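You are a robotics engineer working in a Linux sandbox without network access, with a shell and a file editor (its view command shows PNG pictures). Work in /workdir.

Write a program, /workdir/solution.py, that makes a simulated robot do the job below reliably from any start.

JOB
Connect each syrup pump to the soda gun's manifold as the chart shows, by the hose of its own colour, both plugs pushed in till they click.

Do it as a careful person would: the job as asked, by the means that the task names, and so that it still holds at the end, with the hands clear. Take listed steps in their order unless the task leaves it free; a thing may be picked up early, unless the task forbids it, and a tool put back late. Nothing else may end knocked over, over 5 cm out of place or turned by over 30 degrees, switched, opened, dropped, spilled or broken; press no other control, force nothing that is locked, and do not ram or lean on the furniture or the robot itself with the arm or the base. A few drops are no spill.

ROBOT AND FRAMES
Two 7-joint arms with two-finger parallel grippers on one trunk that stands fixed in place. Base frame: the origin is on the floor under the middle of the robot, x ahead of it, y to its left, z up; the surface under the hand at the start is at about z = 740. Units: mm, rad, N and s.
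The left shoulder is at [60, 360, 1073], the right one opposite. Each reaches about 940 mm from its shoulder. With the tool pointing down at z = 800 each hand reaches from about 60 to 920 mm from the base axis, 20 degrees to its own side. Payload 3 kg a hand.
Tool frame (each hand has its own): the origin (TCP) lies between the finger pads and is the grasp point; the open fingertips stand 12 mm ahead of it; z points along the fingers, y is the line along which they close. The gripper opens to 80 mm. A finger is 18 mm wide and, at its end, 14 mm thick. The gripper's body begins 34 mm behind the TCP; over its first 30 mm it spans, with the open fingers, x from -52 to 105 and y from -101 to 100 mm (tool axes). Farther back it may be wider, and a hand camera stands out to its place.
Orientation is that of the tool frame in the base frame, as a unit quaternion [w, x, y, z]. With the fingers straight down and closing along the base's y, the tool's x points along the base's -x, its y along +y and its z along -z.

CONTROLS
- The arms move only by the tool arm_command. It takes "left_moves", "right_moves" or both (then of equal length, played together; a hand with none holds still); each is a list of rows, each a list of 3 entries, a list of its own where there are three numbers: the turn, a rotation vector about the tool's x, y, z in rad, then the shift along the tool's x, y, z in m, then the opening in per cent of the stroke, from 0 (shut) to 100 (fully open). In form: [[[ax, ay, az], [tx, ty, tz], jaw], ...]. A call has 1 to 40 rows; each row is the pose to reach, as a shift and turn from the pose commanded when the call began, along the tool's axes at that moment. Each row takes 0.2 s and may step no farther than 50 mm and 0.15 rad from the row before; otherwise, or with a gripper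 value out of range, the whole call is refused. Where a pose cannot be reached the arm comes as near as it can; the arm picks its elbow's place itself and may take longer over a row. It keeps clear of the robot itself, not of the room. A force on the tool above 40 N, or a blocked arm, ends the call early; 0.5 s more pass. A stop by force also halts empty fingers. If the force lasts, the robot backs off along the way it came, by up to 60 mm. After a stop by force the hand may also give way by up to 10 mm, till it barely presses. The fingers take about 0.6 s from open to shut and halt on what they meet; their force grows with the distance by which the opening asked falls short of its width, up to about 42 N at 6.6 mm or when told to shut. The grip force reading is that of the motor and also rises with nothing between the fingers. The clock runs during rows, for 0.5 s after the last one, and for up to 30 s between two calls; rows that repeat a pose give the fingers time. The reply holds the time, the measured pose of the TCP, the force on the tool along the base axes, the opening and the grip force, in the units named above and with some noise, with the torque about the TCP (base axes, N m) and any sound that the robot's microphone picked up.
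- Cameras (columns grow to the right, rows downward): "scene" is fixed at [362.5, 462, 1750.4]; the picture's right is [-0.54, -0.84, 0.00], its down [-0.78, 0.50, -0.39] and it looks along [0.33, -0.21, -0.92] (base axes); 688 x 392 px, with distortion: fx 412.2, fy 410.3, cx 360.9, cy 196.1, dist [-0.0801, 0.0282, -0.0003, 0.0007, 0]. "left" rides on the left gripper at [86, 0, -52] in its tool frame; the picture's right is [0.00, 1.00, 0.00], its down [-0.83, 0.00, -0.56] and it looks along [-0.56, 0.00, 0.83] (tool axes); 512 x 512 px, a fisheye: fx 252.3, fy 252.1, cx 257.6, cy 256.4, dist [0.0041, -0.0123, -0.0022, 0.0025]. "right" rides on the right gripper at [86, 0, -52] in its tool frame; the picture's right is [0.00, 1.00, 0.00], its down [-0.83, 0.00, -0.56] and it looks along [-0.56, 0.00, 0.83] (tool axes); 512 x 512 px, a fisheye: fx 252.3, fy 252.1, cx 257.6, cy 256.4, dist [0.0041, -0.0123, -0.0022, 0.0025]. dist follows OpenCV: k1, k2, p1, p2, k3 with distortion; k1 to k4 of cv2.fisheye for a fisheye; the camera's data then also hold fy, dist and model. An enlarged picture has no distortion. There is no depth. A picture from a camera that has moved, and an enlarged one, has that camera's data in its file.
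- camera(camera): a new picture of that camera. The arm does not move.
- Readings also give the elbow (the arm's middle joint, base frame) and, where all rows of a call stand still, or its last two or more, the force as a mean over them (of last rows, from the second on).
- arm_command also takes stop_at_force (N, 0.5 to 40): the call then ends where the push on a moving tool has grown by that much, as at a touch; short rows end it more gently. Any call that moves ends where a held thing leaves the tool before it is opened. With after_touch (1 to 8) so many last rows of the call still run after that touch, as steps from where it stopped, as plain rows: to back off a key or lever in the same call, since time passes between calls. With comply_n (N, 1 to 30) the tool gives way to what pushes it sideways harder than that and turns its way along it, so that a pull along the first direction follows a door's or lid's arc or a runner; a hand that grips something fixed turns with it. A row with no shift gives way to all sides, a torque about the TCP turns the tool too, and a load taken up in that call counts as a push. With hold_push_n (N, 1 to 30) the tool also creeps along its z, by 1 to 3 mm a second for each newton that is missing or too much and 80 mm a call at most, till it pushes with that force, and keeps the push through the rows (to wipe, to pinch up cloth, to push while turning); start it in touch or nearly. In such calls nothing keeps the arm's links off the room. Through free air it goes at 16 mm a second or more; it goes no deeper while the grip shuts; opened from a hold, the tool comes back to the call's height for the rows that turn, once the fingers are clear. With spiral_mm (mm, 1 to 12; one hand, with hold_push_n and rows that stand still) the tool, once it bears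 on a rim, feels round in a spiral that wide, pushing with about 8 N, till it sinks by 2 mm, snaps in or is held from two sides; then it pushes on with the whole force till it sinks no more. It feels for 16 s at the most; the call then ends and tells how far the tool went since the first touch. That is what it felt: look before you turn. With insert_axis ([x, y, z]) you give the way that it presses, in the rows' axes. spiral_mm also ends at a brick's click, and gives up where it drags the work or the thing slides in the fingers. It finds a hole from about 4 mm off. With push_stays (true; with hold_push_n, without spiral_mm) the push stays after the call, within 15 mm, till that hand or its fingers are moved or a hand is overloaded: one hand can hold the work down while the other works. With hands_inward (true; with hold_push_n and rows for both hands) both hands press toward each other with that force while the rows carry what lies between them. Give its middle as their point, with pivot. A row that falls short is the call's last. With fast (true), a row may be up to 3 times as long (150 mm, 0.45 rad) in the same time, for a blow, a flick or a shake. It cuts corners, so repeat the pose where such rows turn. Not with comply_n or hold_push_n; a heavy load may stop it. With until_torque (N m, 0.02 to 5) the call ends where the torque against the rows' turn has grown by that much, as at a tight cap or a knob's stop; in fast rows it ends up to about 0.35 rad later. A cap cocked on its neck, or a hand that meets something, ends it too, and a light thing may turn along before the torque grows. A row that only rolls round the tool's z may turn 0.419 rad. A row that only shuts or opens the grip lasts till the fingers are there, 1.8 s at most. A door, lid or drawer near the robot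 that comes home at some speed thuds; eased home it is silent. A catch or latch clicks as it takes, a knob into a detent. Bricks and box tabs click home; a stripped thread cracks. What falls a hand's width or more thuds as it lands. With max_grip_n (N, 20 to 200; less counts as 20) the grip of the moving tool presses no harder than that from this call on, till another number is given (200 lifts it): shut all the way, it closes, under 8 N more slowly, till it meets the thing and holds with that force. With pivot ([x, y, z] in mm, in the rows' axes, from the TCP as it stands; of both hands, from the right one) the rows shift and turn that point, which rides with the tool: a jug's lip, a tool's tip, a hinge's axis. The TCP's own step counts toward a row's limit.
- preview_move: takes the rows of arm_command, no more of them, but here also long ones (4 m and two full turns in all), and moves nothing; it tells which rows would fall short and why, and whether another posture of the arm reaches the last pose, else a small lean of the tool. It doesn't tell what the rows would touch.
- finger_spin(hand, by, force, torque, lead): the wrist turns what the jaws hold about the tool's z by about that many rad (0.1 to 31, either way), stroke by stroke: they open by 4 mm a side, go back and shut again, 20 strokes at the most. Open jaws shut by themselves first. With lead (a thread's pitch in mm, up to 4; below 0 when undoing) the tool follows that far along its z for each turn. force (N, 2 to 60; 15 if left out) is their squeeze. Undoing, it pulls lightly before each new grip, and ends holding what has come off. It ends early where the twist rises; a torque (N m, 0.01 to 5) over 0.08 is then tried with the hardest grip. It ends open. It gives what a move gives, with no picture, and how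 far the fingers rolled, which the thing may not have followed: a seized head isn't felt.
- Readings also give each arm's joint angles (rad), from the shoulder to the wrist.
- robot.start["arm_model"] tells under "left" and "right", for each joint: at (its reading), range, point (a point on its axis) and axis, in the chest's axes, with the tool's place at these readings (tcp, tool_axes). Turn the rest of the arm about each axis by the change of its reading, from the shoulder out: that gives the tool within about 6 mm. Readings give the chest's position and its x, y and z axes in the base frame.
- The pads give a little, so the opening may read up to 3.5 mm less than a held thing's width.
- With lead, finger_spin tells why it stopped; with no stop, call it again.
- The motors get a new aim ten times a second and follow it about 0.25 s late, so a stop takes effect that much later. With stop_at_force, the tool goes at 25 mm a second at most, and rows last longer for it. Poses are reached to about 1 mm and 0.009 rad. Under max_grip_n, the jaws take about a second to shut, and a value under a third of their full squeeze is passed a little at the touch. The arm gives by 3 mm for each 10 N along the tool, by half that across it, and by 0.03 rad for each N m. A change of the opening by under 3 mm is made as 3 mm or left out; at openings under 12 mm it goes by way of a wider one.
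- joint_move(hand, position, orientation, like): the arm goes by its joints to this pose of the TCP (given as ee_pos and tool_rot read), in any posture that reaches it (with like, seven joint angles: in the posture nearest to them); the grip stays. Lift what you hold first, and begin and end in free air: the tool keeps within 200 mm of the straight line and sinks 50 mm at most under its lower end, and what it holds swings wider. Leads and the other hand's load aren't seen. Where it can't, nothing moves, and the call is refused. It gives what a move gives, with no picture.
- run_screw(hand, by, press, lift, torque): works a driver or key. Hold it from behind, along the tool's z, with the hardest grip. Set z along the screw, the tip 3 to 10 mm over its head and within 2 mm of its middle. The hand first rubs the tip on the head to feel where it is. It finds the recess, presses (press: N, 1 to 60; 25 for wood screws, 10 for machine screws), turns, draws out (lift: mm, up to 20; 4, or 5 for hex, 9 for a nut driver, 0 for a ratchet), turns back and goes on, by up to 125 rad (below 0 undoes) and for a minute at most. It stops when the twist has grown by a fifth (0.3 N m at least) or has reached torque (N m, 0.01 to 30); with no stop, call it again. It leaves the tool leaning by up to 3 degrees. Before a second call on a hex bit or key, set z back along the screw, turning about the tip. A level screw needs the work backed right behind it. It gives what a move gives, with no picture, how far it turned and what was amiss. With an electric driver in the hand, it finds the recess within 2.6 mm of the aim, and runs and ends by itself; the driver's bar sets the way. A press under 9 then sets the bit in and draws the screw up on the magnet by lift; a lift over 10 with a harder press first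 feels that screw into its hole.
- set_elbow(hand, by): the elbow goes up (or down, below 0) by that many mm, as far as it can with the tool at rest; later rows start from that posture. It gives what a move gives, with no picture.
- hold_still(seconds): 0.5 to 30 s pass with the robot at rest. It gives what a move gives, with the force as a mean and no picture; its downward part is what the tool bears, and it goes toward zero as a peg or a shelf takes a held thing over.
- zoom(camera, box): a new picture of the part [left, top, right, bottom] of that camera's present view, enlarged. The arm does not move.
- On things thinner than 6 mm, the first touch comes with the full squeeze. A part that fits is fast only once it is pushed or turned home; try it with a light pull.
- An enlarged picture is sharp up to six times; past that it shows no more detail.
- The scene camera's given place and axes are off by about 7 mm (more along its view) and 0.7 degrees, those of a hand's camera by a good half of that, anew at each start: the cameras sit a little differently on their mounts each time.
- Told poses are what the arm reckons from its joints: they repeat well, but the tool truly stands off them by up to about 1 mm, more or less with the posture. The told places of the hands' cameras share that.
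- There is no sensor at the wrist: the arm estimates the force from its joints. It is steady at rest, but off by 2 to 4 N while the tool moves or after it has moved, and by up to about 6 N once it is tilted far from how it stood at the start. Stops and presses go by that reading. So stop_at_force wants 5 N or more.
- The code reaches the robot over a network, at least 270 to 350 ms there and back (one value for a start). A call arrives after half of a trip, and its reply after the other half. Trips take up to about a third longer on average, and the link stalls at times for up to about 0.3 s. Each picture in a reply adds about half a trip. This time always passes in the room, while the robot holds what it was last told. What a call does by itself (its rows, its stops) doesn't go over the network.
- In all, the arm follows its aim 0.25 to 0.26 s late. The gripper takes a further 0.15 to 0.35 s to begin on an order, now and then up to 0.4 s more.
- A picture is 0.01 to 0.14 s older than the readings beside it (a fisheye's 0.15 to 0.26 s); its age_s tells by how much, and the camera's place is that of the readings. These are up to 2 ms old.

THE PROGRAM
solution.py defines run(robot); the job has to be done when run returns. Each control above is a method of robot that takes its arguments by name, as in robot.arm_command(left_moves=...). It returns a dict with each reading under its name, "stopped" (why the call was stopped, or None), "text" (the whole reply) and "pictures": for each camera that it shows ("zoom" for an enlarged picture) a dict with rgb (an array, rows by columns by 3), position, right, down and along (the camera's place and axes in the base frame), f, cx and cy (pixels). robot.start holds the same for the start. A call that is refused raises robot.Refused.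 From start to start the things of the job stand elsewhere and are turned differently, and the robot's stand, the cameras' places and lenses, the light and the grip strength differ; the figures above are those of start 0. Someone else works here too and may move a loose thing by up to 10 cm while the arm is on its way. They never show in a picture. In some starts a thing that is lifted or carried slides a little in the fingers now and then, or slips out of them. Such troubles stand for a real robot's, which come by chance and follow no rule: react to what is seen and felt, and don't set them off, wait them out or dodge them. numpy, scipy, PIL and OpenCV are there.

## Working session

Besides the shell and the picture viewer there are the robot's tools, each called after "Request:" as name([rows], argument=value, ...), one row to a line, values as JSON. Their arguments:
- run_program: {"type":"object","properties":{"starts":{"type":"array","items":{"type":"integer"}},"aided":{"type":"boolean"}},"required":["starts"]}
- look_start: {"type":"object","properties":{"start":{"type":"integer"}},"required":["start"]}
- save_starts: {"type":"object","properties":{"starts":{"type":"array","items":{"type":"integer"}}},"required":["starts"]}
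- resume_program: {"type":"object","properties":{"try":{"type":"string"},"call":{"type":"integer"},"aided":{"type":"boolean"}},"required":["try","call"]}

Start 0 reads:
time: 0.0
left_ee_pos: [401.2, 430.3, 1129.8]
left_tool_rot: [0.0, 0.0, 1.0, 0.0]
left_contact_force: [0.0, 0.0, 0.0]
left_torque: [0.0, 0.0, 0.0]
left_opening: 80.1
left_finger_force: 0.0
left_joint angles: [-0.155, -0.668, -0.038, 2.541, -0.026, 1.269, -0.18]
left_elbow: [-70.0, 342.9, 1372.0]
right_ee_pos: [586.8, -34.9, 1020.8]
right_tool_rot: [0.0, 0.0, 1.0, 0.0]
right_contact_force: [0.0, 0.0, 0.0]
right_torque: [0.0, 0.0, 0.0]
right_opening: 80.1
right_finger_force: 0.2
right_joint angles: [0.473, 0.258, 0.086, 1.861, -0.026, 1.025, 0.571]
right_elbow: [199.1, -281.0, 1356.9]
chest position: [-0.2, 0.1, 1072.9]
chest axes: [[1.0, 0.0, 0.0], [0.0, 1.0, 0.0], [0.0, 0.0, 1.0]]
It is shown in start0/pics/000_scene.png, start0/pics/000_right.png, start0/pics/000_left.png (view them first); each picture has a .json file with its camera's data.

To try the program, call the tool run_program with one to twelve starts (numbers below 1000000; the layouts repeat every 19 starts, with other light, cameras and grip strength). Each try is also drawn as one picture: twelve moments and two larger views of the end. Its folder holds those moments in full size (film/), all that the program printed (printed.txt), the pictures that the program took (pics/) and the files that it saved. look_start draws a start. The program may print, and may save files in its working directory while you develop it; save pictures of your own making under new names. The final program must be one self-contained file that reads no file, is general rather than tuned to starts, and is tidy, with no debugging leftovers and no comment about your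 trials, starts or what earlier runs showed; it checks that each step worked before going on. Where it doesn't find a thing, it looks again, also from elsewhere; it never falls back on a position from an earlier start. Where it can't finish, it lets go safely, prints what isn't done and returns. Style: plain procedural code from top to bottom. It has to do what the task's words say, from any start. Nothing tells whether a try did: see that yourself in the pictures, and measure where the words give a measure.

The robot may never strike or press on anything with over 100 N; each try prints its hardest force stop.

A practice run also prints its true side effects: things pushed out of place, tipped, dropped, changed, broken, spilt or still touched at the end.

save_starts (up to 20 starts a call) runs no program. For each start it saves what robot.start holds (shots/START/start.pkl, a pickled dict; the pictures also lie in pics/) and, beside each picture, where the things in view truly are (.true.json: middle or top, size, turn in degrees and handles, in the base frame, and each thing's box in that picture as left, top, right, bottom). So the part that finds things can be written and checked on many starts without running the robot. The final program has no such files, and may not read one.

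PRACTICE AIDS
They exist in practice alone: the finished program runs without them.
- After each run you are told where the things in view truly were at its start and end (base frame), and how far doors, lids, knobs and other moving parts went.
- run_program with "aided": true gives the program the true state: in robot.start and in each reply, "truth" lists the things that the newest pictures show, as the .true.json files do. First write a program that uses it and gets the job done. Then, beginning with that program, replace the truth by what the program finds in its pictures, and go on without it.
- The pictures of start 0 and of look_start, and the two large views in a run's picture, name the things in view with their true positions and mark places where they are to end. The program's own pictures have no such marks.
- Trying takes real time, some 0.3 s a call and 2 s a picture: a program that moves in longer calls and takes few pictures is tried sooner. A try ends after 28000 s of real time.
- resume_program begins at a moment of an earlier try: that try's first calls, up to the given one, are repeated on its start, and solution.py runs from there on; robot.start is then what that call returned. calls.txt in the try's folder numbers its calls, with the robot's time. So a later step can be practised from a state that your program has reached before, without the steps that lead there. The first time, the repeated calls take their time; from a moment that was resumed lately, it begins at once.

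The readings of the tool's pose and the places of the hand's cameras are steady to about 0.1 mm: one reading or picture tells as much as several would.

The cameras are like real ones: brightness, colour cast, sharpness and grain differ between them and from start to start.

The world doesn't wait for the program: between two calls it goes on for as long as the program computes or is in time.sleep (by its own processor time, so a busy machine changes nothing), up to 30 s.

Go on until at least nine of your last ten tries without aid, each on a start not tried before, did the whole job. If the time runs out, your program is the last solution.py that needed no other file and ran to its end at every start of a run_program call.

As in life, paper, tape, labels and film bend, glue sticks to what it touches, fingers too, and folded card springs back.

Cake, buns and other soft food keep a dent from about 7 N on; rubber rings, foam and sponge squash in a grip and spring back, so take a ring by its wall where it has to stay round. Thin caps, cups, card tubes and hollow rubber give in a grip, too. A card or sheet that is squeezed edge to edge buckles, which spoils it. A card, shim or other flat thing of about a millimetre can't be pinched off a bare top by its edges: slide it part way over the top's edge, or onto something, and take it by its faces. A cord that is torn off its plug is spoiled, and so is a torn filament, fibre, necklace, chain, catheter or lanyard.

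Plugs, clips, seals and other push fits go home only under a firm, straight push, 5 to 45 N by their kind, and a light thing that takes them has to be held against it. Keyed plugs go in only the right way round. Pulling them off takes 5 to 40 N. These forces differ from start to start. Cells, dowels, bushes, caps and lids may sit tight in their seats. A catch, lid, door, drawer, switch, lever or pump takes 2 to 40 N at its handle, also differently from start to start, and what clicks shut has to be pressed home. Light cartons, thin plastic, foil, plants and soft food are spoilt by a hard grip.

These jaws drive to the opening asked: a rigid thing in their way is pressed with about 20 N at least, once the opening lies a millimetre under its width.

```bash
cd /workdir; ls -laR . | head -50; cat start0/pics/*.json; nproc; free -g; python3 -c "import cv2, scipy, numpy; print(cv2.__version__, scipy.__version__, numpy.__version__)"; pip list 2>/dev/null
```

```text
.:
total 16
drwxr-xr-x  4 agent agent 4096 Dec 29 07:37 .
drwxr-xr-x 22 root  root  4096 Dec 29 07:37 ..
drwxr-xr-x  2 agent agent 4096 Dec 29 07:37 pics
drwxr-xr-x  3 agent agent 4096 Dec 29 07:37 start0

./pics:
total 8
drwxr-xr-x 2 agent agent 4096 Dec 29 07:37 .
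drwxr-xr-x 4 agent agent 4096 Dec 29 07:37 ..

./start0:
total 12
drwxr-xr-x 3 agent agent 4096 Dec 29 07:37 .
drwxr-xr-x 4 agent agent 4096 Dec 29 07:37 ..
drwxr-xr-x 2 agent agent 4096 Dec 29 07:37 pics

./start0/pics:
total 1128
drwxr-xr-x 2 agent agent   4096 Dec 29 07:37 .
drwxr-xr-x 3 agent agent   4096 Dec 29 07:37 ..
-rw-r--r-- 1 agent agent    270 Jan  1  1970 000_left.json
-rw-r--r-- 1 agent agent 315083 Jan  1  1970 000_left.png
-rw-r--r-- 1 agent agent    271 Jan  1  1970 000_right.json
-rw-r--r-- 1 agent agent 398108 Jan  1  1970 000_right.png
-rw-r--r-- 1 agent agent    272 Jan  1  1970 000_scene.json
-rw-r--r-- 1 agent agent 415863 Jan  1  1970 000_scene.png
{"position": [315.7, 430.0, 1181.7], "right": [0.0022, 1.0, 0.0004], "down": [0.8272, -0.002, 0.5619], "along": [0.5619, -0.0009, -0.8272], "f": 252.3, "cx": 257.6, "cy": 256.4, "fy": 252.1, "dist": [0.0041, -0.0123, -0.0022, 0.0025], "model": "fisheye", "age_s": 0.186}{"position": [500.3, -36.3, 1073.7], "right": [0.0026, 1.0, -0.0006], "down": [0.8273, -0.0018, 0.5618], "along": [0.5618, -0.002, -0.8273], "f": 252.3, "cx": 257.6, "cy": 256.4, "fy": 252.1, "dist": [0.0041, -0.0123, -0.0022, 0.0025], "model": "fisheye", "age_s": 0.238}{"position": [362.5, 462.0, 1750.4], "right": [-0.539, -0.8423, 0.0], "down": [-0.7767, 0.497, -0.387], "along": [0.326, -0.2086, -0.9221], "f": 412.2, "cx": 360.9, "cy": 196.1, "fy": 410.3, "dist": [-0.0801, 0.0282, -0.0003, 0.0007, 0], "model": "radial", "age_s": 0.069}2
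               total        used        free      shared  buff/cache   available
Mem:               3           0           3           0           0           3
Swap:              0           0           0
4.12.0 1.16.1 2.3.5
```

View /workdir/start0/pics/000_scene.png

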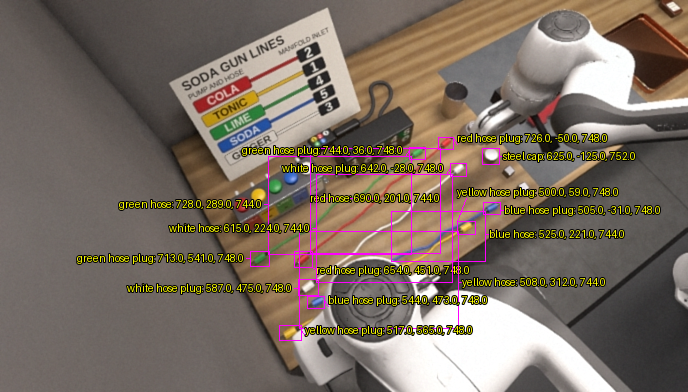

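View /workdir/start0/pics/000_right.png

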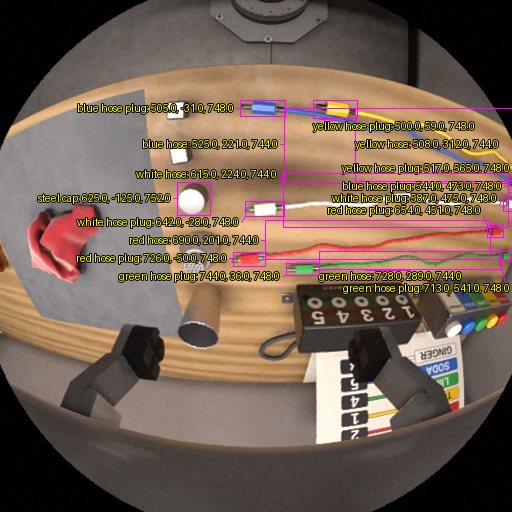

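View /workdir/start0/pics/000_left.png

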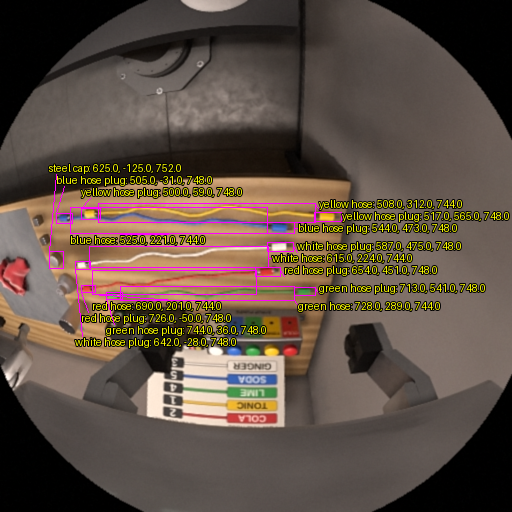

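Request:
save_starts(starts=[0,1,2,3,4,5,6,7,8,9,10,11,12,13,14,15,16,17,18])

```text
shots/0: start.pkl, pics/000_scene.true.json, pics/000_right.true.json, pics/000_left.true.json
shots/1: start.pkl, pics/000_scene.true.json, pics/000_right.true.json, pics/000_left.true.json
shots/2: start.pkl, pics/000_scene.true.json, pics/000_right.true.json, pics/000_left.true.json
shots/3: start.pkl, pics/000_scene.true.json, pics/000_right.true.json, pics/000_left.true.json
shots/4: start.pkl, pics/000_scene.true.json, pics/000_right.true.json, pics/000_left.true.json
shots/5: start.pkl, pics/000_scene.true.json, pics/000_right.true.json, pics/000_left.true.json
shots/6: start.pkl, pics/000_scene.true.json, pics/000_right.true.json, pics/000_left.true.json
shots/7: start.pkl, pics/000_scene.true.json, pics/000_right.true.json, pics/000_left.true.json
shots/8: start.pkl, pics/000_scene.true.json, pics/000_right.true.json, pics/000_left.true.json
shots/9: start.pkl, pics/000_scene.true.json, pics/000_right.true.json, pics/000_left.true.json
shots/10: start.pkl, pics/000_scene.true.json, pics/000_right.true.json, pics/000_left.true.json
shots/11: start.pkl, pics/000_scene.true.json, pics/000_right.true.json, pics/000_left.true.json
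shots/12: start.pkl, pics/000_scene.true.json, pics/000_right.true.json, pics/000_left.true.json
shots/13: start.pkl, pics/000_scene.true.json, pics/000_right.true.json, pics/000_left.true.json
shots/14: start.pkl, pics/000_scene.true.json, pics/000_right.true.json, pics/000_left.true.json
shots/15: start.pkl, pics/000_scene.true.json, pics/000_right.true.json, pics/000_left.true.json
shots/16: start.pkl, pics/000_scene.true.json, pics/000_right.true.json, pics/000_left.true.json
shots/17: start.pkl, pics/000_scene.true.json, pics/000_right.true.json, pics/000_left.true.json
shots/18: start.pkl, pics/000_scene.true.json, pics/000_right.true.json, pics/000_left.true.json
```

```bash
cd /workdir; ls shots/0 shots/0/pics; cat shots/0/pics/000_scene.true.json; echo; python3 -c "
import pickle
d=pickle.load(open('shots/0/start.pkl','rb'))
for k,v in d.items():
    if k=='pictures':
        for c,p in v.items(): print(c,{a:(b if a!='rgb' else b.shape) for a,b in p.items()})
    else: print(k,repr(v))
"
```

```text
shots/0:
pics
start.pkl

shots/0/pics:
000_left.json
000_left.png
000_left.true.json
000_right.json
000_right.png
000_right.true.json
000_scene.json
000_scene.png
000_scene.true.json
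{"time_s": 0.0, "things": [{"name": "red hose", "centre": [690.0, 201.0, 744.0], "corners": [[657.0, 426.0, 748.0], [722.0, -25.0, 748.0], [722.0, -25.0, 748.0], [657.0, 426.0, 748.0]], "top_z": 748.0, "box": [310, 148, 440, 253]}, {"name": "red hose plug", "centre": [654.0, 451.0, 748.0], "size": [17.0, 17.0, 52.0], "yaw": 8.0, "tilt": 90, "foot_top_z": [740.0, 757.0], "box": [294, 251, 312, 267]}, {"name": "red hose plug", "centre": [726.0, -50.0, 748.0], "size": [17.0, 17.0, 52.0], "yaw": -172.0, "tilt": 90, "foot_top_z": [740.0, 757.0], "box": [438, 137, 453, 149]}, {"name": "yellow hose", "centre": [508.0, 312.0, 744.0], "corners": [[516.0, 540.0, 748.0], [501.0, 84.0, 748.0], [501.0, 84.0, 748.0], [516.0, 540.0, 748.0]], "top_z": 748.0, "box": [299, 231, 458, 328]}, {"name": "yellow hose plug", "centre": [517.0, 565.0, 748.0], "size": [17.0, 17.0, 52.0], "yaw": -2.0, "tilt": 90, "foot_top_z": [740.0, 757.0], "box": [279, 325, 301, 340]}, {"name": "yellow hose plug", "centre": [500.0, 59.0, 748.0], "size": [17.0, 17.0, 52.0], "yaw": 178.0, "tilt": 90, "foot_top_z": [740.0, 757.0], "box": [457, 221, 475, 234]}, {"name": "green hose", "centre": [728.0, 289.0, 744.0], "corners": [[715.0, 516.0, 748.0], [743.0, 61.0, 748.0], [743.0, 61.0, 748.0], [715.0, 516.0, 748.0]], "top_z": 748.0, "box": [268, 156, 411, 254]}, {"name": "green hose plug", "centre": [713.0, 541.0, 748.0], "size": [17.0, 17.0, 52.0], "yaw": 4.0, "tilt": 90, "foot_top_z": [740.0, 757.0], "box": [250, 251, 269, 266]}, {"name": "green hose plug", "centre": [744.0, 36.0, 748.0], "size": [17.0, 17.0, 52.0], "yaw": -176.0, "tilt": 90, "foot_top_z": [740.0, 757.0], "box": [409, 147, 425, 159]}, {"name": "blue hose", "centre": [525.0, 221.0, 744.0], "corners": [[507.0, -6.0, 748.0], [507.0, -6.0, 748.0], [542.0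, 448.0, 748.0], [542.0, 448.0, 748.0]], "top_z": 748.0, "box": [391, 211, 485, 261]}, {"name": "blue hose plug", "centre": [544.0, 473.0, 748.0], "size": [17.0, 17.0, 52.0], "yaw": -4.0, "tilt": 90, "foot_top_z": [740.0, 757.0], "box": [307, 296, 324, 308]}, {"name": "blue hose plug", "centre": [505.0, -31.0, 748.0], "size": [17.0, 17.0, 52.0], "yaw": 176.0, "tilt": 90, "foot_top_z": [740.0, 757.0], "box": [483, 202, 500, 214]}, {"name": "white hose", "centre": [615.0, 224.0, 744.0], "corners": [[590.0, 451.0, 748.0], [639.0, -3.0, 748.0], [639.0, -3.0, 748.0], [590.0, 451.0, 748.0]], "top_z": 748.0, "box": [316, 174, 452, 282]}, {"name": "white hose plug", "centre": [587.0, 475.0, 748.0], "size": [17.0, 17.0, 52.0], "yaw": 6.0, "tilt": 90, "foot_top_z": [740.0, 757.0], "box": [298, 279, 318, 295]}, {"name": "white hose plug", "centre": [642.0, -28.0, 748.0], "size": [17.0, 17.0, 52.0], "yaw": -174.0, "tilt": 90, "foot_top_z": [740.0, 757.0], "box": [450, 163, 466, 176]}, {"name": "steel cap", "centre": [625.0, -125.0, 752.0], "size": [40.0, 40.0, 24.0], "yaw": 90.0, "tilt": 0, "foot_top_z": [740.0, 764.0], "box": [482, 148, 499, 164]}]}
stopped None
text 'time: 0.0\nleft_ee_pos: [401.2, 430.3, 1129.8]\nleft_tool_rot: [0.0, 0.0, 1.0, 0.0]\nleft_contact_force: [0.0, 0.0, 0.0]\nleft_torque: [0.0, 0.0, 0.0]\nleft_opening: 80.1\nleft_finger_force: 0.0\nleft_joint angles: [-0.155, -0.668, -0.038, 2.541, -0.026, 1.269, -0.18]\nleft_elbow: [-70.0, 342.9, 1372.0]\nright_ee_pos: [586.8, -34.9, 1020.8]\nright_tool_rot: [0.0, 0.0, 1.0, 0.0]\nright_contact_force: [0.0, 0.0, 0.0]\nright_torque: [0.0, 0.0, 0.0]\nright_opening: 80.1\nright_finger_force: 0.2\nright_joint angles: [0.473, 0.258, 0.086, 1.861, -0.026, 1.025, 0.571]\nright_elbow: [199.1, -281.0, 1356.9]\nchest position: [-0.2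, 0.1, 1072.9]\nchest axes: [[1.0, 0.0, 0.0], [0.0, 1.0, 0.0], [0.0, 0.0, 1.0]]'
time 0.0
left_ee_pos [401.2, 430.3, 1129.8]
left_tool_rot [0.0, 0.0, 1.0, 0.0]
left_contact_force [0.0, 0.0, 0.0]
left_torque [0.0, 0.0, 0.0]
left_opening 80.1
left_finger_force 0.0
left_joint angles [-0.155, -0.668, -0.038, 2.541, -0.026, 1.269, -0.18]
left_elbow [-70.0, 342.9, 1372.0]
right_ee_pos [586.8, -34.9, 1020.8]
right_tool_rot [0.0, 0.0, 1.0, 0.0]
right_contact_force [0.0, 0.0, 0.0]
right_torque [0.0, 0.0, 0.0]
right_opening 80.1
right_finger_force 0.2
right_joint angles [0.473, 0.258, 0.086, 1.861, -0.026, 1.025, 0.571]
right_elbow [199.1, -281.0, 1356.9]
chest position [-0.2, 0.1, 1072.9]
chest axes [[1.0, 0.0, 0.0], [0.0, 1.0, 0.0], [0.0, 0.0, 1.0]]
scene {'position': array([ 362.5,  462. , 1750.4]), 'right': array([-0.539 , -0.8423,  0.    ]), 'down': array([-0.7767,  0.497 , -0.387 ]), 'along': array([ 0.326 , -0.2086, -0.9221]), 'f': 412.2, 'cx': 360.9, 'cy': 196.1, 'fy': 410.3, 'dist': array([-0.0801,  0.0282, -0.0003,  0.0007,  0.    ]), 'model': 'radial', 'age_s': 0.069, 'rgb': (392, 688, 3)}
right {'position': array([ 500.3,  -36.3, 1073.7]), 'right': array([ 2.6e-03,  1.0e+00, -6.0e-04]), 'down': array([ 0.8273, -0.0018,  0.5618]), 'along': array([ 0.5618, -0.002 , -0.8273]), 'f': 252.3, 'cx': 257.6, 'cy': 256.4, 'fy': 252.1, 'dist': array([ 0.0041, -0.0123, -0.0022,  0.0025]), 'model': 'fisheye', 'age_s': 0.238, 'rgb': (512, 512, 3)}
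left {'position': array([ 315.7,  430. , 1181.7]), 'right': array([2.2e-03, 1.0e+00, 4.0e-04]), 'down': array([ 0.8272, -0.002 ,  0.5619]), 'along': array([ 0.5619, -0.0009, -0.8272]), 'f': 252.3, 'cx': 257.6, 'cy': 256.4, 'fy': 252.1, 'dist': array([ 0.0041, -0.0123, -0.0022,  0.0025]), 'model': 'fisheye', 'age_s': 0.186, 'rgb': (512, 512, 3)}
arm_model {'left': {'at': [-0.15603, -0.66846, -0.03875, 2.5405, -0.02583, 1.2692, -0.17907], 'range': [[-2.86234, 2.86234], [-1.72788, 1.72788], [-2.86234, 2.86234], [0.10472, 3.03687], [-2.86234, 2.86234], [-0.57596, 3.12414], [-3.64774, 2.07694]], 'point': [[60.0, 360.0, 0.0], [60.0, 360.0, 0.0], [-133.5, 329.6, 248.0], [-70.1, 342.8, 299.1], [314.5, 414.4, 263.8], [314.5, 414.4, 263.8], [401.1, 430.2, 156.8]], 'axis': [[0.0, 0.0, -1.0], [-0.1554, 0.9878, 0.0], [0.6123, 0.0963, -0.7847], [-0.1853, 0.9824, -0.024], [-0.9396, -0.17, 0.297], [-0.1778, 0.9841, 0.0007], [0.0001, -0.0007, 1.0]], 'slides': [False, False, False, False, False, False, False], 'tcp': [401.1, 430.2, 56.8], 'tool_axes': [[-1.0, 0.0004, 0.0001], [0.0004, 1.0, 0.0007], [-0.0001, 0.0007, -1.0]]}, 'right': {'at': [0.47316, 0.25883, 0.08587, 1.8607, -0.02548, 1.02364, 0.57002], 'range': [[-2.86234, 2.86234], [-1.72788, 1.72788], [-2.86234, 2.86234], [0.10472, 3.03687], [-2.86234, 2.86234], [-0.57596, 3.12414], [-3.64774, 2.07694]], 'point': [[60.0, -360.0, 0.0], [60.0, -360.0, 0.0], [132.0, -323.1, 305.5], [199.5, -280.6, 284.4], [512.9, -82.5, 154.9], [512.9, -82.5, 154.9], [586.9, -35.0, 47.9]], 'axis': [[0.0, 0.0, 1.0], [-0.4557, 0.8901, 0.0], [0.2278, 0.1166, 0.9667], [-0.5278, 0.8491, 0.022], [0.719, 0.4605, -0.5206], [-0.5392, 0.8422, 0.0003], [-0.0005, 0.0, -1.0]], 'slides': [False, False, False, False, False, False, False], 'tcp': [586.9, -35.0, -52.1],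 'tool_axes': [[-1.0, 0.0006, 0.0005], [0.0006, 1.0, 0.0], [-0.0005, 0.0, -1.0]]}}
```

```bash
cd /workdir; mkdir -p v; cat > mont.py <<'E'
import sys, cv2, numpy as np
def mont(ims, cols, out, labels=None):
    h=max(i.shape[0] for i in ims); w=max(i.shape[1] for i in ims)
    rows=(len(ims)+cols-1)//cols
    M=np.zeros((rows*h,cols*w,3),np.uint8)
    for k,i in enumerate(ims):
        if i.ndim==2: i=np.dstack([i]*3)
        M[k//cols*h:k//cols*h+i.shape[0],k%cols*w:k%cols*w+i.shape[1]]=i
        if labels: cv2.putText(M,str(labels[k]),(k%cols*w+3,k//cols*h+16),0,0.55,(0,255,255),1)
    cv2.imwrite(out,M)
if __name__=='__main__':
    out=sys.argv[1]; cols=int(sys.argv[2]); fs=sys.argv[3:]
    mont([cv2.imread(f) for f in fs],cols,out,[f[-24:] for f in fs])
E
python3 - <<'E'
import pickle,cv2
from mont import mont
S=[pickle.load(open(f'shots/{i}/start.pkl','rb')) for i in range(19)]
for i,s in enumerate(S): print(i,s['left_ee_pos'],s['right_ee_pos'],s['left_tool_rot'],s['right_tool_rot'],s['pictures']['scene']['position'],s['pictures']['scene']['rgb'].shape,s['pictures']['left']['rgb'].shape, s['pictures']['left']['f'],s['chest position'])
mont([s['pictures']['scene']['rgb'][:,:,::-1] for s in S[:9]],3,'v/a.png',range(9))
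mont([s['pictures']['scene']['rgb'][:,:,::-1] for s in S[9:]],3,'v/b.png',range(9,19))
E
```

```text
0 [401.2, 430.3, 1129.8] [586.8, -34.9, 1020.8] [0.0, 0.0, 1.0, 0.0] [0.0, 0.0, 1.0, 0.0] [ 362.5  462.  1750.4] (392, 688, 3) (512, 512, 3) 252.3 [-0.2, 0.1, 1072.9]
1 [432.6, 513.6, 1036.8] [484.2, 30.5, 1121.0] [-0.001, 0.0, 1.0, -0.001] [0.0, 0.0, 1.0, 0.0] [ 444.3 -398.7 1483.9] (392, 688, 3) (512, 512, 3) 252.3 [0.0, -0.0, 1072.8]
2 [413.6, 359.8, 1104.6] [596.7, -34.6, 1102.6] [0.0, 0.0, 1.0, 0.0] [0.0, -0.001, 1.0, 0.0] [ 459.6  224.7 1809.7] (392, 688, 3) (512, 512, 3) 252.3 [0.1, -0.0, 1072.8]
3 [441.9, 423.5, 1023.1] [408.4, -40.9, 1088.0] [-0.001, 0.0, 1.0, 0.0] [0.0, 0.0, 1.0, 0.0] [ 495.8 -553.8 1350.5] (392, 688, 3) (512, 512, 3) 252.3 [0.1, -0.0, 1072.9]
4 [413.2, 445.6, 1105.4] [571.0, 12.2, 1117.5] [0.0, -0.001, 1.0, 0.0] [0.0, 0.0, 1.0, 0.001] [ 363.9 -593.1 1108.6] (392, 688, 3) (512, 512, 3) 252.3 [-0.1, -0.1, 1073.0]
5 [518.8, 465.0, 1123.3] [485.6, -7.2, 1122.1] [-0.001, -0.001, 1.0, 0.0] [0.001, 0.0, 1.0, 0.001] [ 392.  -488.5 1389.1] (392, 688, 3) (512, 512, 3) 252.3 [0.1, 0.1, 1073.0]
6 [472.1, 434.9, 1097.8] [598.3, -2.6, 1092.4] [0.0, 0.0, 1.0, 0.0] [0.001, 0.0, 1.0, 0.0] [ 409.8 -638.8 1066.3] (392, 688, 3) (512, 512, 3) 252.3 [-0.0, -0.2, 1072.9]
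7 [376.4, 514.6, 1129.6] [408.7, 40.4, 1050.3] [0.0, 0.0, 1.0, 0.0] [0.0, 0.0, 1.0, 0.0] [ 437.1 -531.7 1103.1] (392, 688, 3) (512, 512, 3) 252.3 [-0.0, 0.0, 1073.0]
8 [426.3, 405.7, 1023.3] [485.5, 7.2, 1055.7] [0.0, 0.0, 1.0, 0.0] [0.0, -0.001, 1.0, -0.002] [ 401.2 -552.2 1401.6] (392, 688, 3) (512, 512, 3) 252.3 [-0.1, 0.2, 1073.0]
9 [289.6, 437.3, 1107.6] [405.4, 66.9, 1072.2] [0.0, 0.0, 1.0, 0.0] [0.0, -0.001, 1.0, 0.0] [ 346.   393.6 1802.4] (392, 688, 3) (512, 512, 3) 252.3 [-0.1, 0.0, 1072.8]
10 [328.9, 356.6, 1082.3] [666.2, -13.8, 1043.4] [0.0, 0.001, 1.0, 0.001] [0.0, 0.0, 1.0, 0.0] [ 368.6  229.1 1792.4] (392, 688, 3) (512, 512, 3) 252.3 [-0.2, -0.1, 1073.0]
11 [434.5, 502.5, 1081.9] [485.0, -24.8, 1056.0] [0.0, 0.0, 1.0, 0.001] [0.0, 0.001, 1.0, 0.0] [ 145.4 -492.  1249.1] (392, 688, 3) (512, 512, 3) 252.3 [0.1, -0.2, 1073.0]
12 [373.4, 435.3, 1125.3] [485.7, 14.0, 1076.2] [0.0, 0.0, 1.0, 0.0] [0.0, 0.0, 1.0, 0.001] [ 419.9 -590.6 1140.2] (392, 688, 3) (512, 512, 3) 252.3 [0.2, -0.1, 1073.0]
13 [471.1, 430.1, 1095.9] [554.8, -98.8, 1024.5] [-0.001, 0.0, 1.0, 0.0] [0.0, -0.001, 1.0, 0.0] [ 307.8 -616.1 1099.5] (392, 688, 3) (512, 512, 3) 252.3 [0.0, -0.1, 1073.0]
14 [356.5, 441.4, 1117.8] [408.9, 34.3, 1049.4] [-0.002, -0.001, 1.0, 0.0] [0.0, -0.001, 1.0, 0.0] [ 394.1 -595.7 1148.6] (392, 688, 3) (512, 512, 3) 252.3 [0.1, -0.2, 1073.1]
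15 [443.1, 416.8, 1048.7] [480.3, -67.6, 1029.7] [0.0, 0.0, 1.0, 0.0] [0.0, 0.0, 1.0, 0.0] [  -82.2 -1040.7  1798.3] (392, 688, 3) (512, 512, 3) 252.3 [0.2, -0.2, 1073.0]
16 [389.4, 430.5, 1028.0] [536.1, 58.9, 1121.9] [0.0, 0.0, 1.0, 0.0] [0.0, 0.0, 1.0, 0.0] [ 367.3 -580.4 1130.9] (392, 688, 3) (512, 512, 3) 252.3 [-0.0, -0.1, 1072.9]
17 [408.4, 458.9, 1101.9] [626.0, -28.7, 1095.9] [-0.001, -0.001, 1.0, 0.0] [0.0, 0.0, 1.0, 0.0] [ 392.8 -602.9 1103.1] (392, 688, 3) (512, 512, 3) 252.3 [0.2, -0.1, 1072.9]
18 [406.3, 384.7, 1036.1] [406.9, -50.2, 1080.0] [-0.001, 0.001, 1.0, 0.0] [0.0, -0.001, 1.0, 0.0] [ 469.2 -487.8 1481. ] (392, 688, 3) (512, 512, 3) 252.3 [0.0, -0.0, 1073.0]
```

View /workdir/v/a.png

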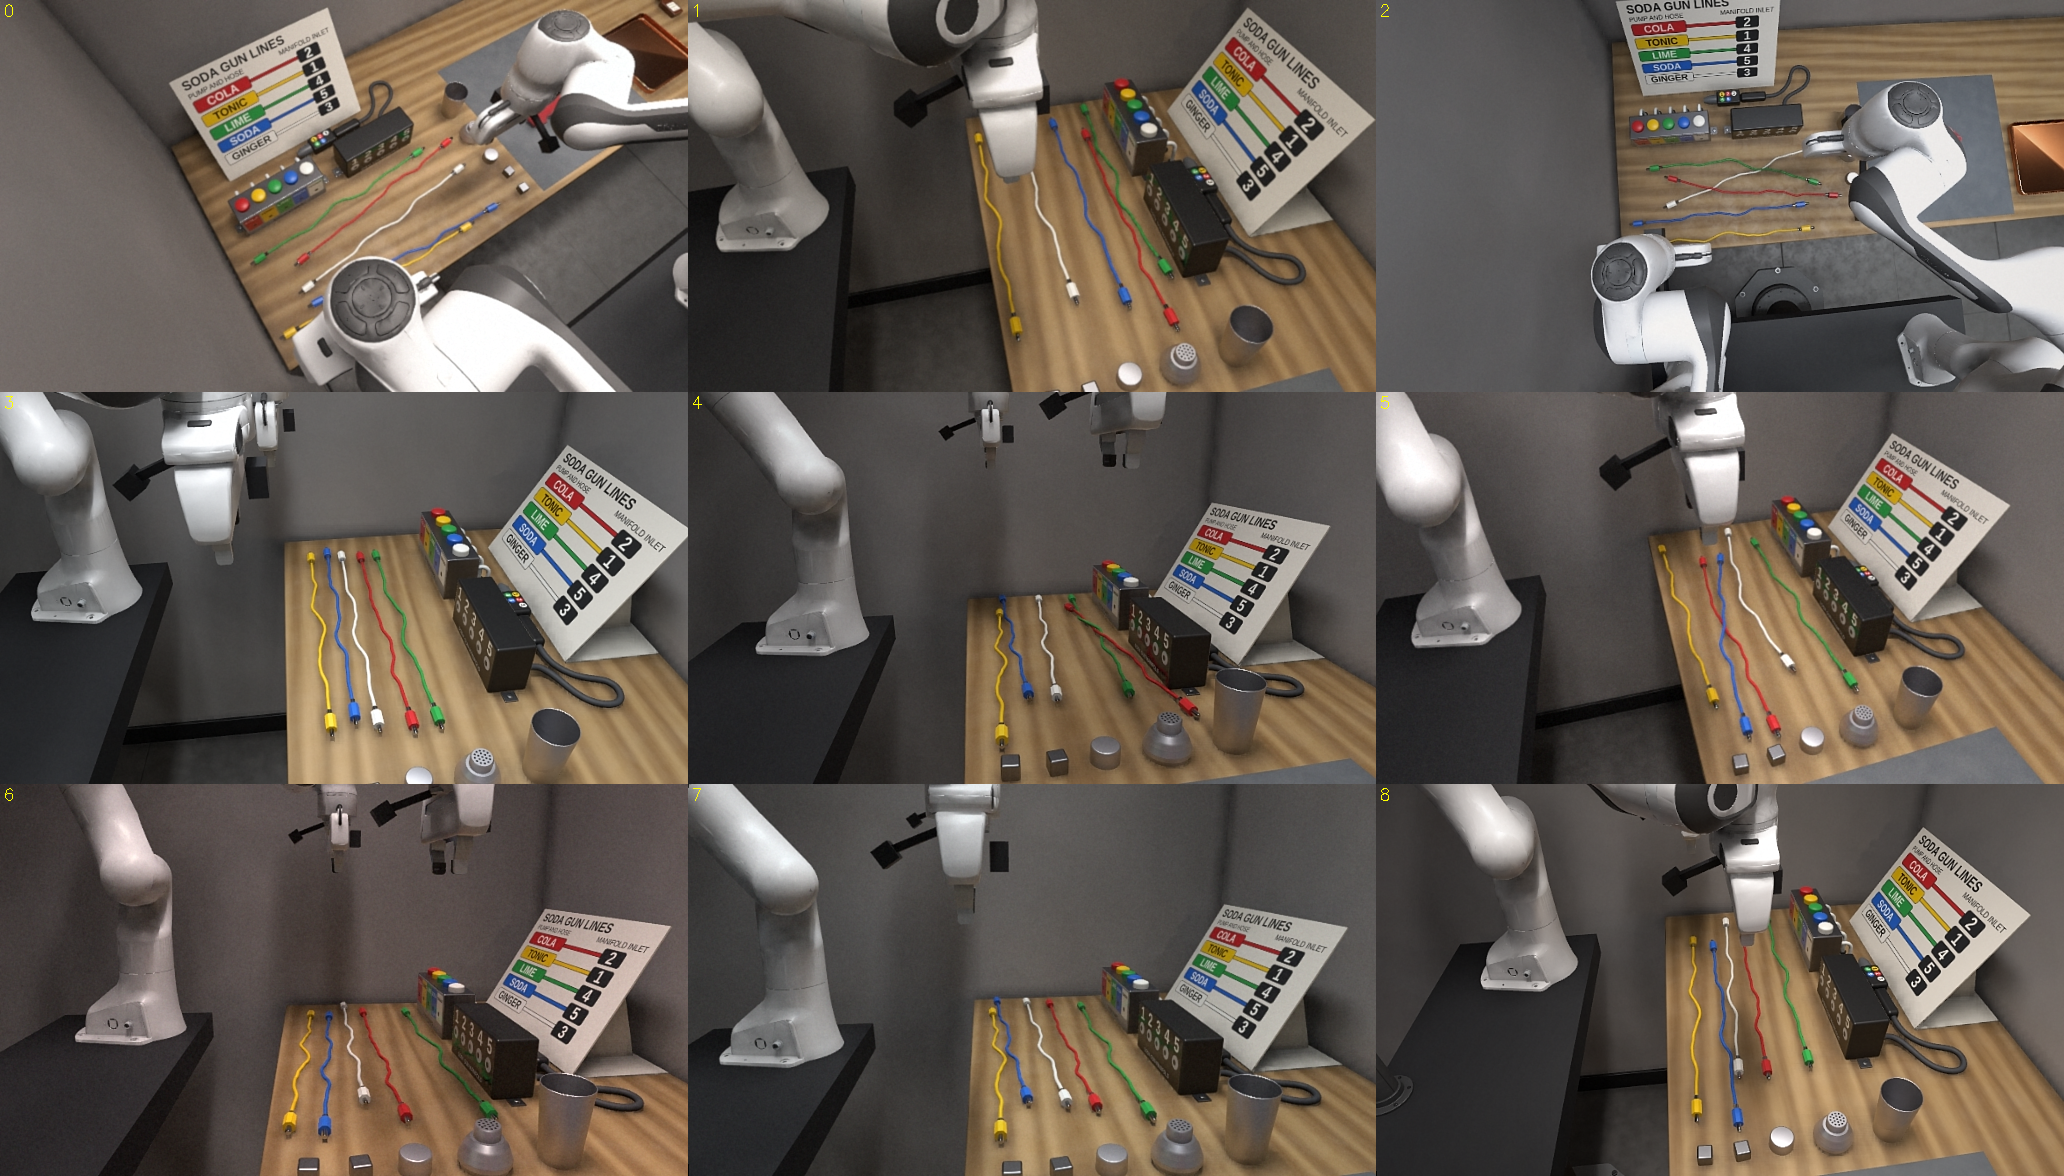

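View /workdir/v/b.png

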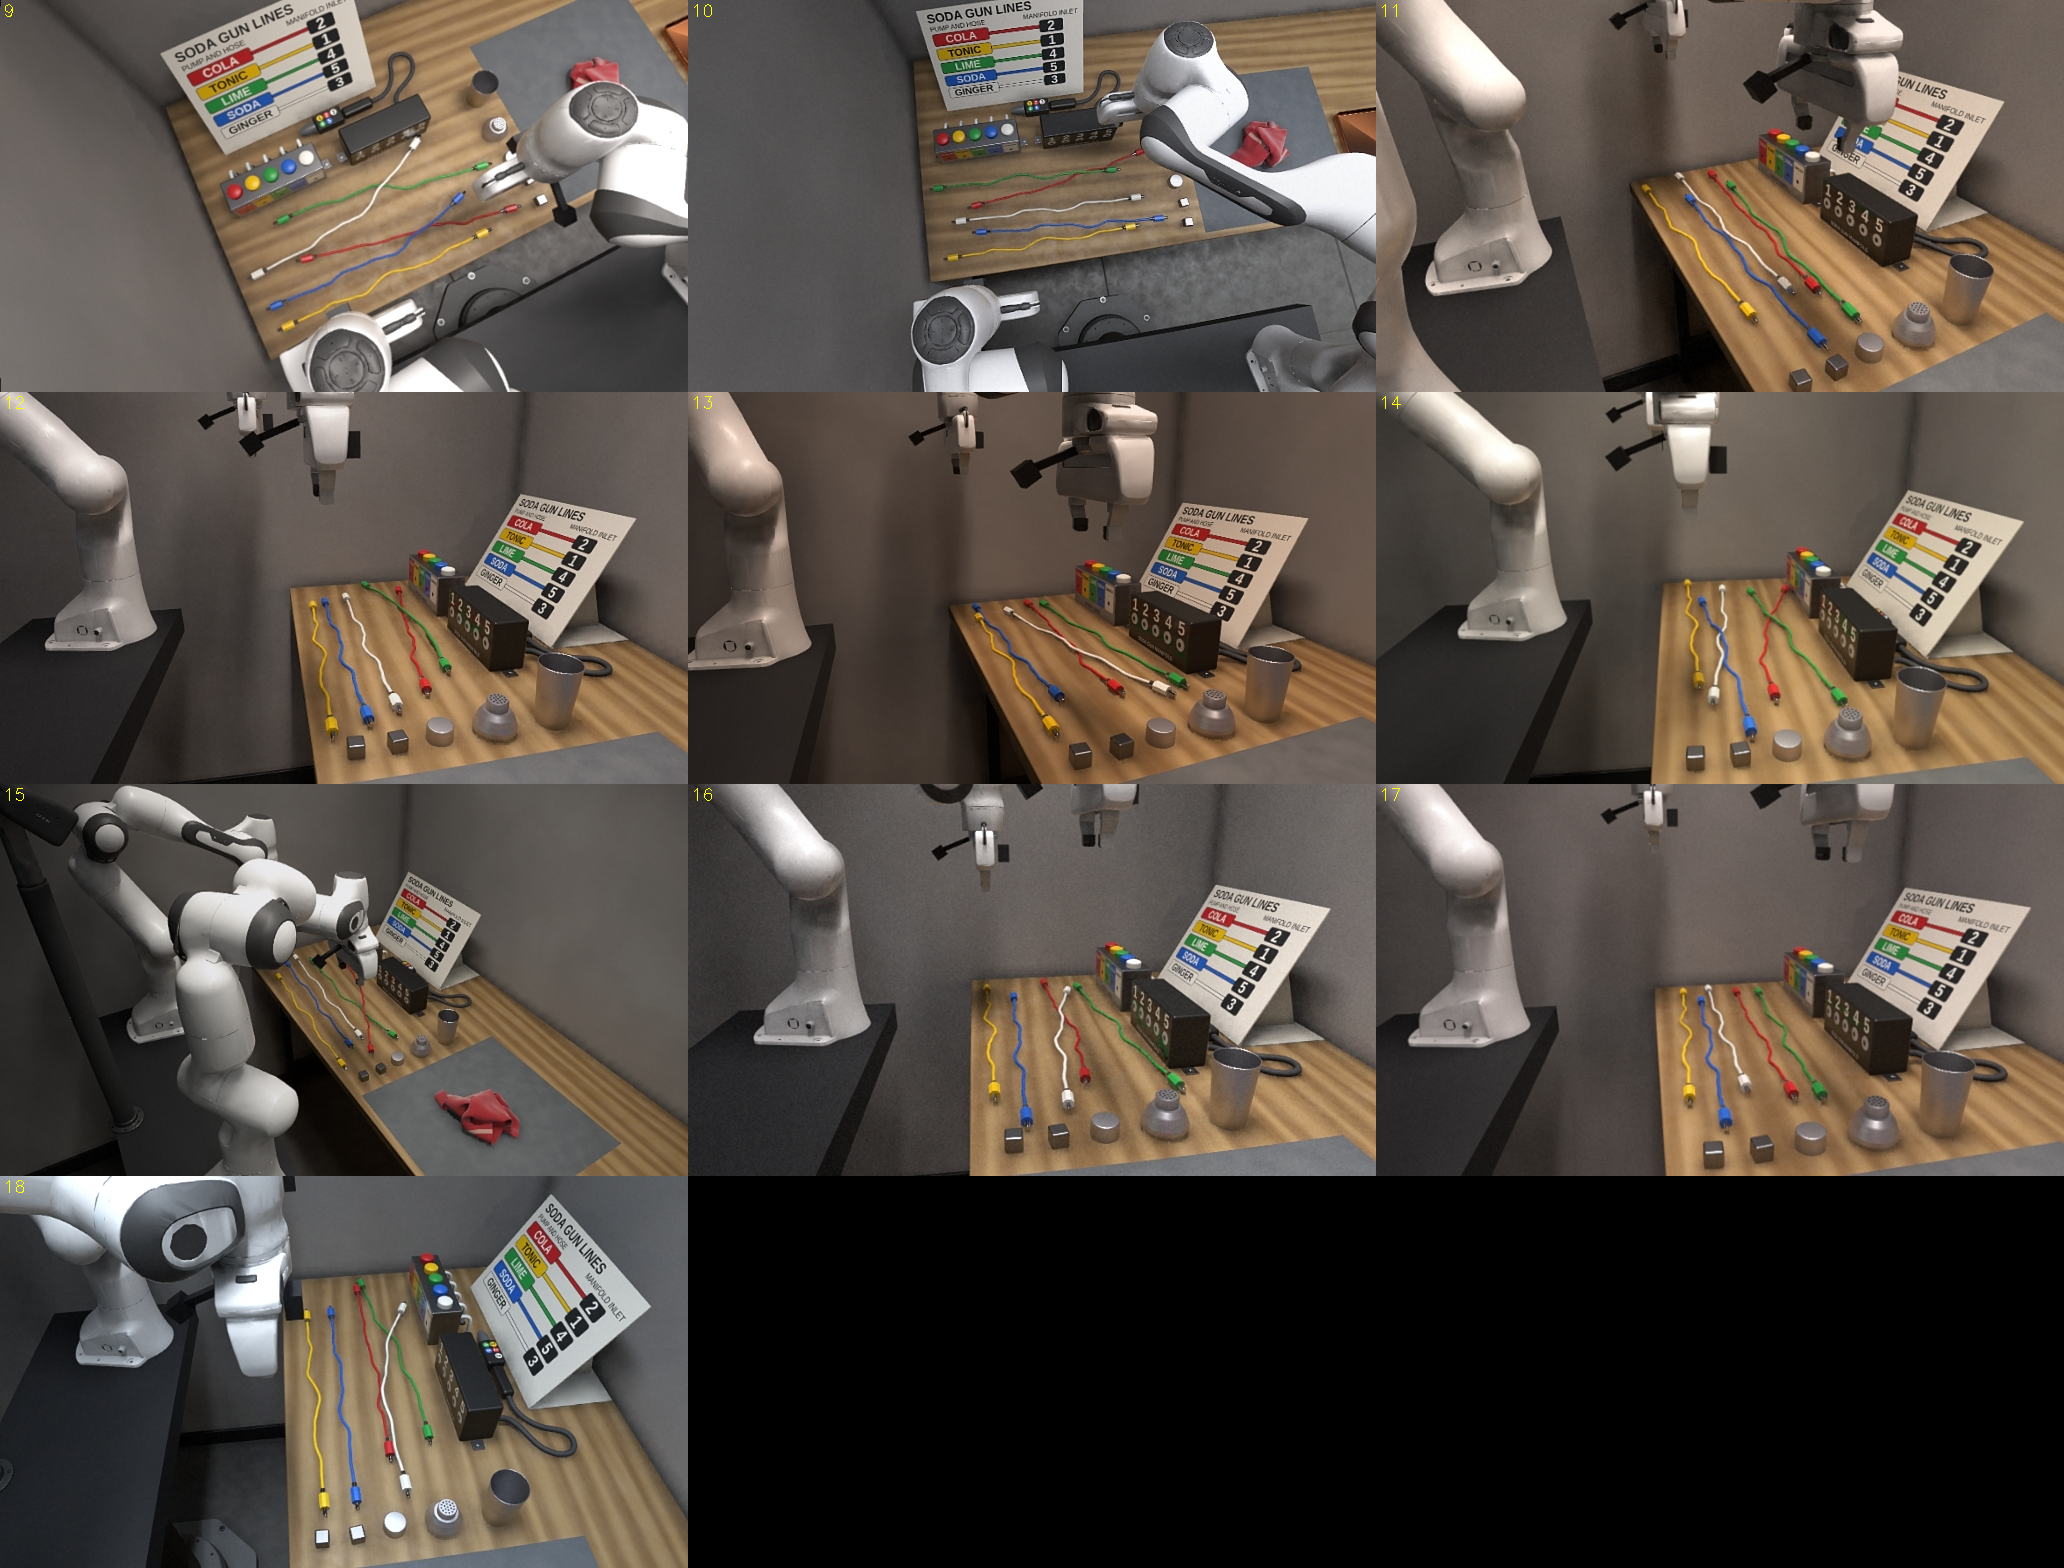

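```bash
cd /workdir; python3 - <<'E'
import json,pickle
from mont import mont
for i in range(19):
    T={}
    for c in ['scene','left','right']:
        for t in json.load(open(f'shots/{i}/pics/000_{c}.true.json'))['things']:
            T[(t['name'],tuple(t['centre']))]=t
    print(i,' | '.join(f"{k[0].replace(' hose plug','')} {k[1][0]:.0f},{k[1][1]:.0f},{k[1][2]:.0f} y{t.get('yaw')} t{t.get('tilt')}" for k,t in T.items() if not k[0].endswith('hose')))
S=[pickle.load(open(f'shots/{i}/start.pkl','rb')) for i in range(19)]
mont([s['pictures']['right']['rgb'][:,:,::-1] for s in S[:12]],4,'v/a.png',range(12))
E
```

```text
0 red 654,451,748 y8.0 t90 | red 726,-50,748 y-172.0 t90 | yellow 517,565,748 y-2.0 t90 | yellow 500,59,748 y178.0 t90 | green 713,541,748 y4.0 t90 | green 744,36,748 y-176.0 t90 | blue 544,473,748 y-4.0 t90 | blue 505,-31,748 y176.0 t90 | white 587,475,748 y6.0 t90 | white 642,-28,748 y-174.0 t90 | steel cap 625,-125,752 y90.0 t0
1 red 720,463,748 y1.0 t90 | red 729,-43,748 y-176.0 t90 | yellow 469,507,748 y0.0 t90 | yellow 470,1,748 y-180.0 t90 | green 745,562,748 y-1.0 t90 | green 758,57,748 y-172.0 t90 | blue 654,521,748 y1.0 t90 | blue 666,15,748 y-179.0 t90 | white 556,551,748 y3.0 t90 | white 580,46,748 y-177.0 t90 | steel cube 502,-135,752 y-94.0 t0
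2 red 621,384,749 y-20.0 t88 | red 527,-111,748 y172.0 t90 | yellow 426,492,748 y1.0 t90 | yellow 432,-14,748 y-179.0 t90 | green 659,439,748 y4.0 t90 | green 575,-53,748 y158.0 t90 | blue 491,501,748 y2.0 t90 | blue 508,-5,748 y-178.0 t90 | white 541,394,748 y18.0 t90 | white 695,-88,748 y-164.0 t90 | strainer top 660,-175,767 y90.0 t0
3 red 628,442,748 y1.0 t90 | red 641,-64,748 y-179.0 t90 | yellow 510,454,748 y1.0 t90 | yellow 514,-52,748 y-179.0 t90 | green 666,445,748 y2.0 t90 | green 683,-61,748 y-178.0 t90 | blue 550,471,748 y0.0 t90 | blue 553,-35,748 y-180.0 t90 | white 583,452,748 y0.0 t90 | white 588,-54,748 y-180.0 t90 | steel cube 502,-185,752 y-94.0 t0
4 red 602,461,749 y14.0 t87 | red 684,-37,748 y-172.0 t90 | yellow 425,444,748 y-3.0 t90 | yellow 396,-61,748 y177.0 t90 | green 625,537,749 y-3.0 t90 | green 611,33,748 y172.0 t90 | blue 440,562,748 y1.0 t90 | blue 446,56,748 y-179.0 t90 | white 536,544,748 y-5.0 t90 | white 491,40,748 y175.0 t90 | cobbler shaker 705,-125,790 y90.0 t0
5 red 564,427,748 y-6.0 t90 | red 576,-78,748 y-178.0 t90 | yellow 474,513,748 y2.0 t90 | yellow 491,7,748 y-178.0 t90 | green 718,479,748 y3.0 t90 | green 745,-26,748 y-177.0 t90 | blue 611,430,748 y-13.0 t90 | blue 531,-69,748 y177.0 t90 | white 663,550,748 y-10.0 t90 | white 649,48,748 y-170.0 t90 | steel cube 502,-135,752 y-94.0 t0
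6 red 537,448,748 y0.0 t90 | red 537,-58,748 y-180.0 t90 | yellow 409,436,748 y-4.0 t90 | yellow 377,-69,748 y176.0 t90 | green 643,441,748 y2.0 t90 | green 658,-65,748 y-178.0 t90 | blue 452,423,748 y-3.0 t90 | blue 424,-82,748 y177.0 t90 | white 494,507,748 y-1.0 t90 | white 486,2,748 y179.0 t90 | cobbler shaker 705,-175,790 y90.0 t0
7 red 591,574,748 y0.0 t90 | red 589,68,748 y180.0 t90 | yellow 442,518,748 y2.0 t90 | yellow 442,12,748 y178.0 t90 | green 668,539,748 y-1.0 t90 | green 662,33,748 y179.0 t90 | blue 456,610,748 y3.0 t90 | blue 487,105,748 y-177.0 t90 | white 532,593,748 y2.0 t90 | white 546,87,748 y-178.0 t90 | steel cube 452,-85,752 y-94.0 t0
8 red 549,483,748 y-2.0 t90 | red 529,-23,748 y178.0 t90 | yellow 417,410,748 y-2.0 t90 | yellow 395,-95,748 y178.0 t90 | green 625,497,748 y-2.0 t90 | green 610,-9,748 y178.0 t90 | blue 466,384,748 y0.0 t90 | blue 461,-122,748 y180.0 t90 | white 510,491,748 y-4.0 t90 | white 477,-14,748 y176.0 t90 | steel cap 525,-175,752 y90.0 t0
9 red 473,483,748 y-12.0 t90 | red 366,-11,748 y170.0 t90 | yellow 351,587,748 y-1.0 t90 | yellow 344,81,748 y179.0 t90 | green 583,496,748 y-1.0 t90 | green 491,0,748 y171.0 t90 | blue 405,593,748 y-2.0 t90 | blue 445,93,749 y-162.0 t87 | white 490,604,749 y2.0 t90 | white 616,122,749 y-149.0 t90 | steel cube 410,-85,752 y-84.0 t0
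10 red 592,404,748 y8.0 t90 | red 681,-94,748 y-167.0 t90 | yellow 454,486,748 y1.0 t90 | yellow 466,-20,748 y-179.0 t90 | green 659,508,748 y0.0 t90 | green 638,2,749 y177.0 t86 | blue 514,399,748 y-4.0 t90 | blue 476,-106,748 y176.0 t90 | white 554,453,748 y-1.0 t90 | white 547,-53,748 y179.0 t90 | cobbler shaker 755,-175,790 y90.0 t0
11 red 551,542,748 y-2.0 t90 | red 533,36,748 y178.0 t90 | yellow 372,529,748 y4.0 t90 | yellow 403,24,748 y-176.0 t90 | green 568,458,748 y-2.0 t90 | green 551,-48,748 y178.0 t90 | blue 451,433,748 y2.0 t90 | blue 470,-73,748 y-178.0 t90 | white 468,562,748 y3.0 t90 | white 491,56,748 y-177.0 t90 | steel cap 525,-125,752 y90.0 t0
12 red 742,498,748 y-11.0 t90 | red 647,1,748 y172.0 t90 | yellow 497,426,748 y-2.0 t90 | yellow 477,-80,748 y178.0 t90 | green 661,561,749 y-164.0 t91 | green 707,63,748 y-6.0 t90 | blue 530,446,748 y0.0 t90 | blue 533,-60,748 y-180.0 t90 | white 589,470,748 y0.0 t90 | white 585,-36,748 y180.0 t90 | steel cube 502,-135,752 y-94.0 t0
13 red 644,476,748 y4.0 t90 | red 634,-29,748 y-177.0 t90 | yellow 497,402,748 y0.0 t90 | yellow 494,-104,748 y180.0 t90 | green 682,458,748 y7.0 t90 | green 745,-44,748 y-173.0 t90 | blue 508,489,748 y3.0 t90 | blue 535,-16,748 y-177.0 t90 | white 577,428,748 y15.0 t90 | white 704,-61,748 y-162.0 t90 | steel cube 560,-185,752 y-84.0 t0
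14 red 669,492,748 y-22.0 t90 | red 536,9,748 y179.0 t90 | yellow 413,566,748 y0.0 t90 | yellow 417,60,748 y-180.0 t90 | green 575,482,748 y7.0 t90 | green 636,-20,748 y-175.0 t90 | blue 444,429,748 y7.0 t90 | blue 482,-75,748 y-180.0 t90 | white 503,512,748 y-5.0 t90 | white 438,11,748 y171.0 t90 | steel cube 402,-135,752 y-94.0 t0
15 red 703,375,749 y170.0 t91 | red 531,-97,749 y-26.0 t92 | yellow 446,398,748 y-2.0 t90 | yellow 426,-108,748 y178.0 t90 | green 598,428,750 y179.0 t95 | green 624,-77,750 y7.0 t95 | blue 509,465,748 y-3.0 t90 | blue 487,-41,748 y178.0 t90 | white 555,485,748 y-2.0 t90 | white 535,-21,748 y178.0 t90 | steel cube 452,-185,752 y-94.0 t0
16 red 538,576,748 y1.0 t90 | red 532,72,748 y172.0 t90 | yellow 386,551,748 y0.0 t90 | yellow 383,45,748 y180.0 t90 | green 619,530,748 y6.0 t90 | green 671,27,748 y-174.0 t90 | blue 449,475,748 y-3.0 t90 | blue 424,-30,748 y177.0 t90 | white 586,500,749 y-18.0 t88 | white 490,4,748 y173.0 t90 | steel cap 525,-75,752 y90.0 t0
17 red 600,505,748 y-1.0 t90 | red 588,-1,748 y179.0 t90 | yellow 467,522,748 y-3.0 t90 | yellow 437,17,748 y177.0 t90 | green 655,493,748 y-3.0 t90 | green 629,-12,748 y177.0 t90 | blue 504,450,748 y-3.0 t90 | blue 479,-56,748 y177.0 t90 | white 533,540,748 y-1.0 t90 | white 524,34,748 y179.0 t90 | cobbler shaker 755,-125,790 y90.0 t0
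18 red 592,482,748 y2.0 t90 | red 591,-24,748 y178.0 t90 | yellow 456,389,748 y1.0 t90 | yellow 460,-117,748 y-180.0 t90 | green 607,505,748 y8.0 t90 | green 674,5,748 y179.0 t90 | blue 516,393,748 y0.0 t90 | blue 517,-113,748 y-180.0 t90 | white 697,390,749 y-27.0 t89 | white 608,-100,748 y-180.0 t90 | steel cube 452,-185,752 y-94.0 t0
```

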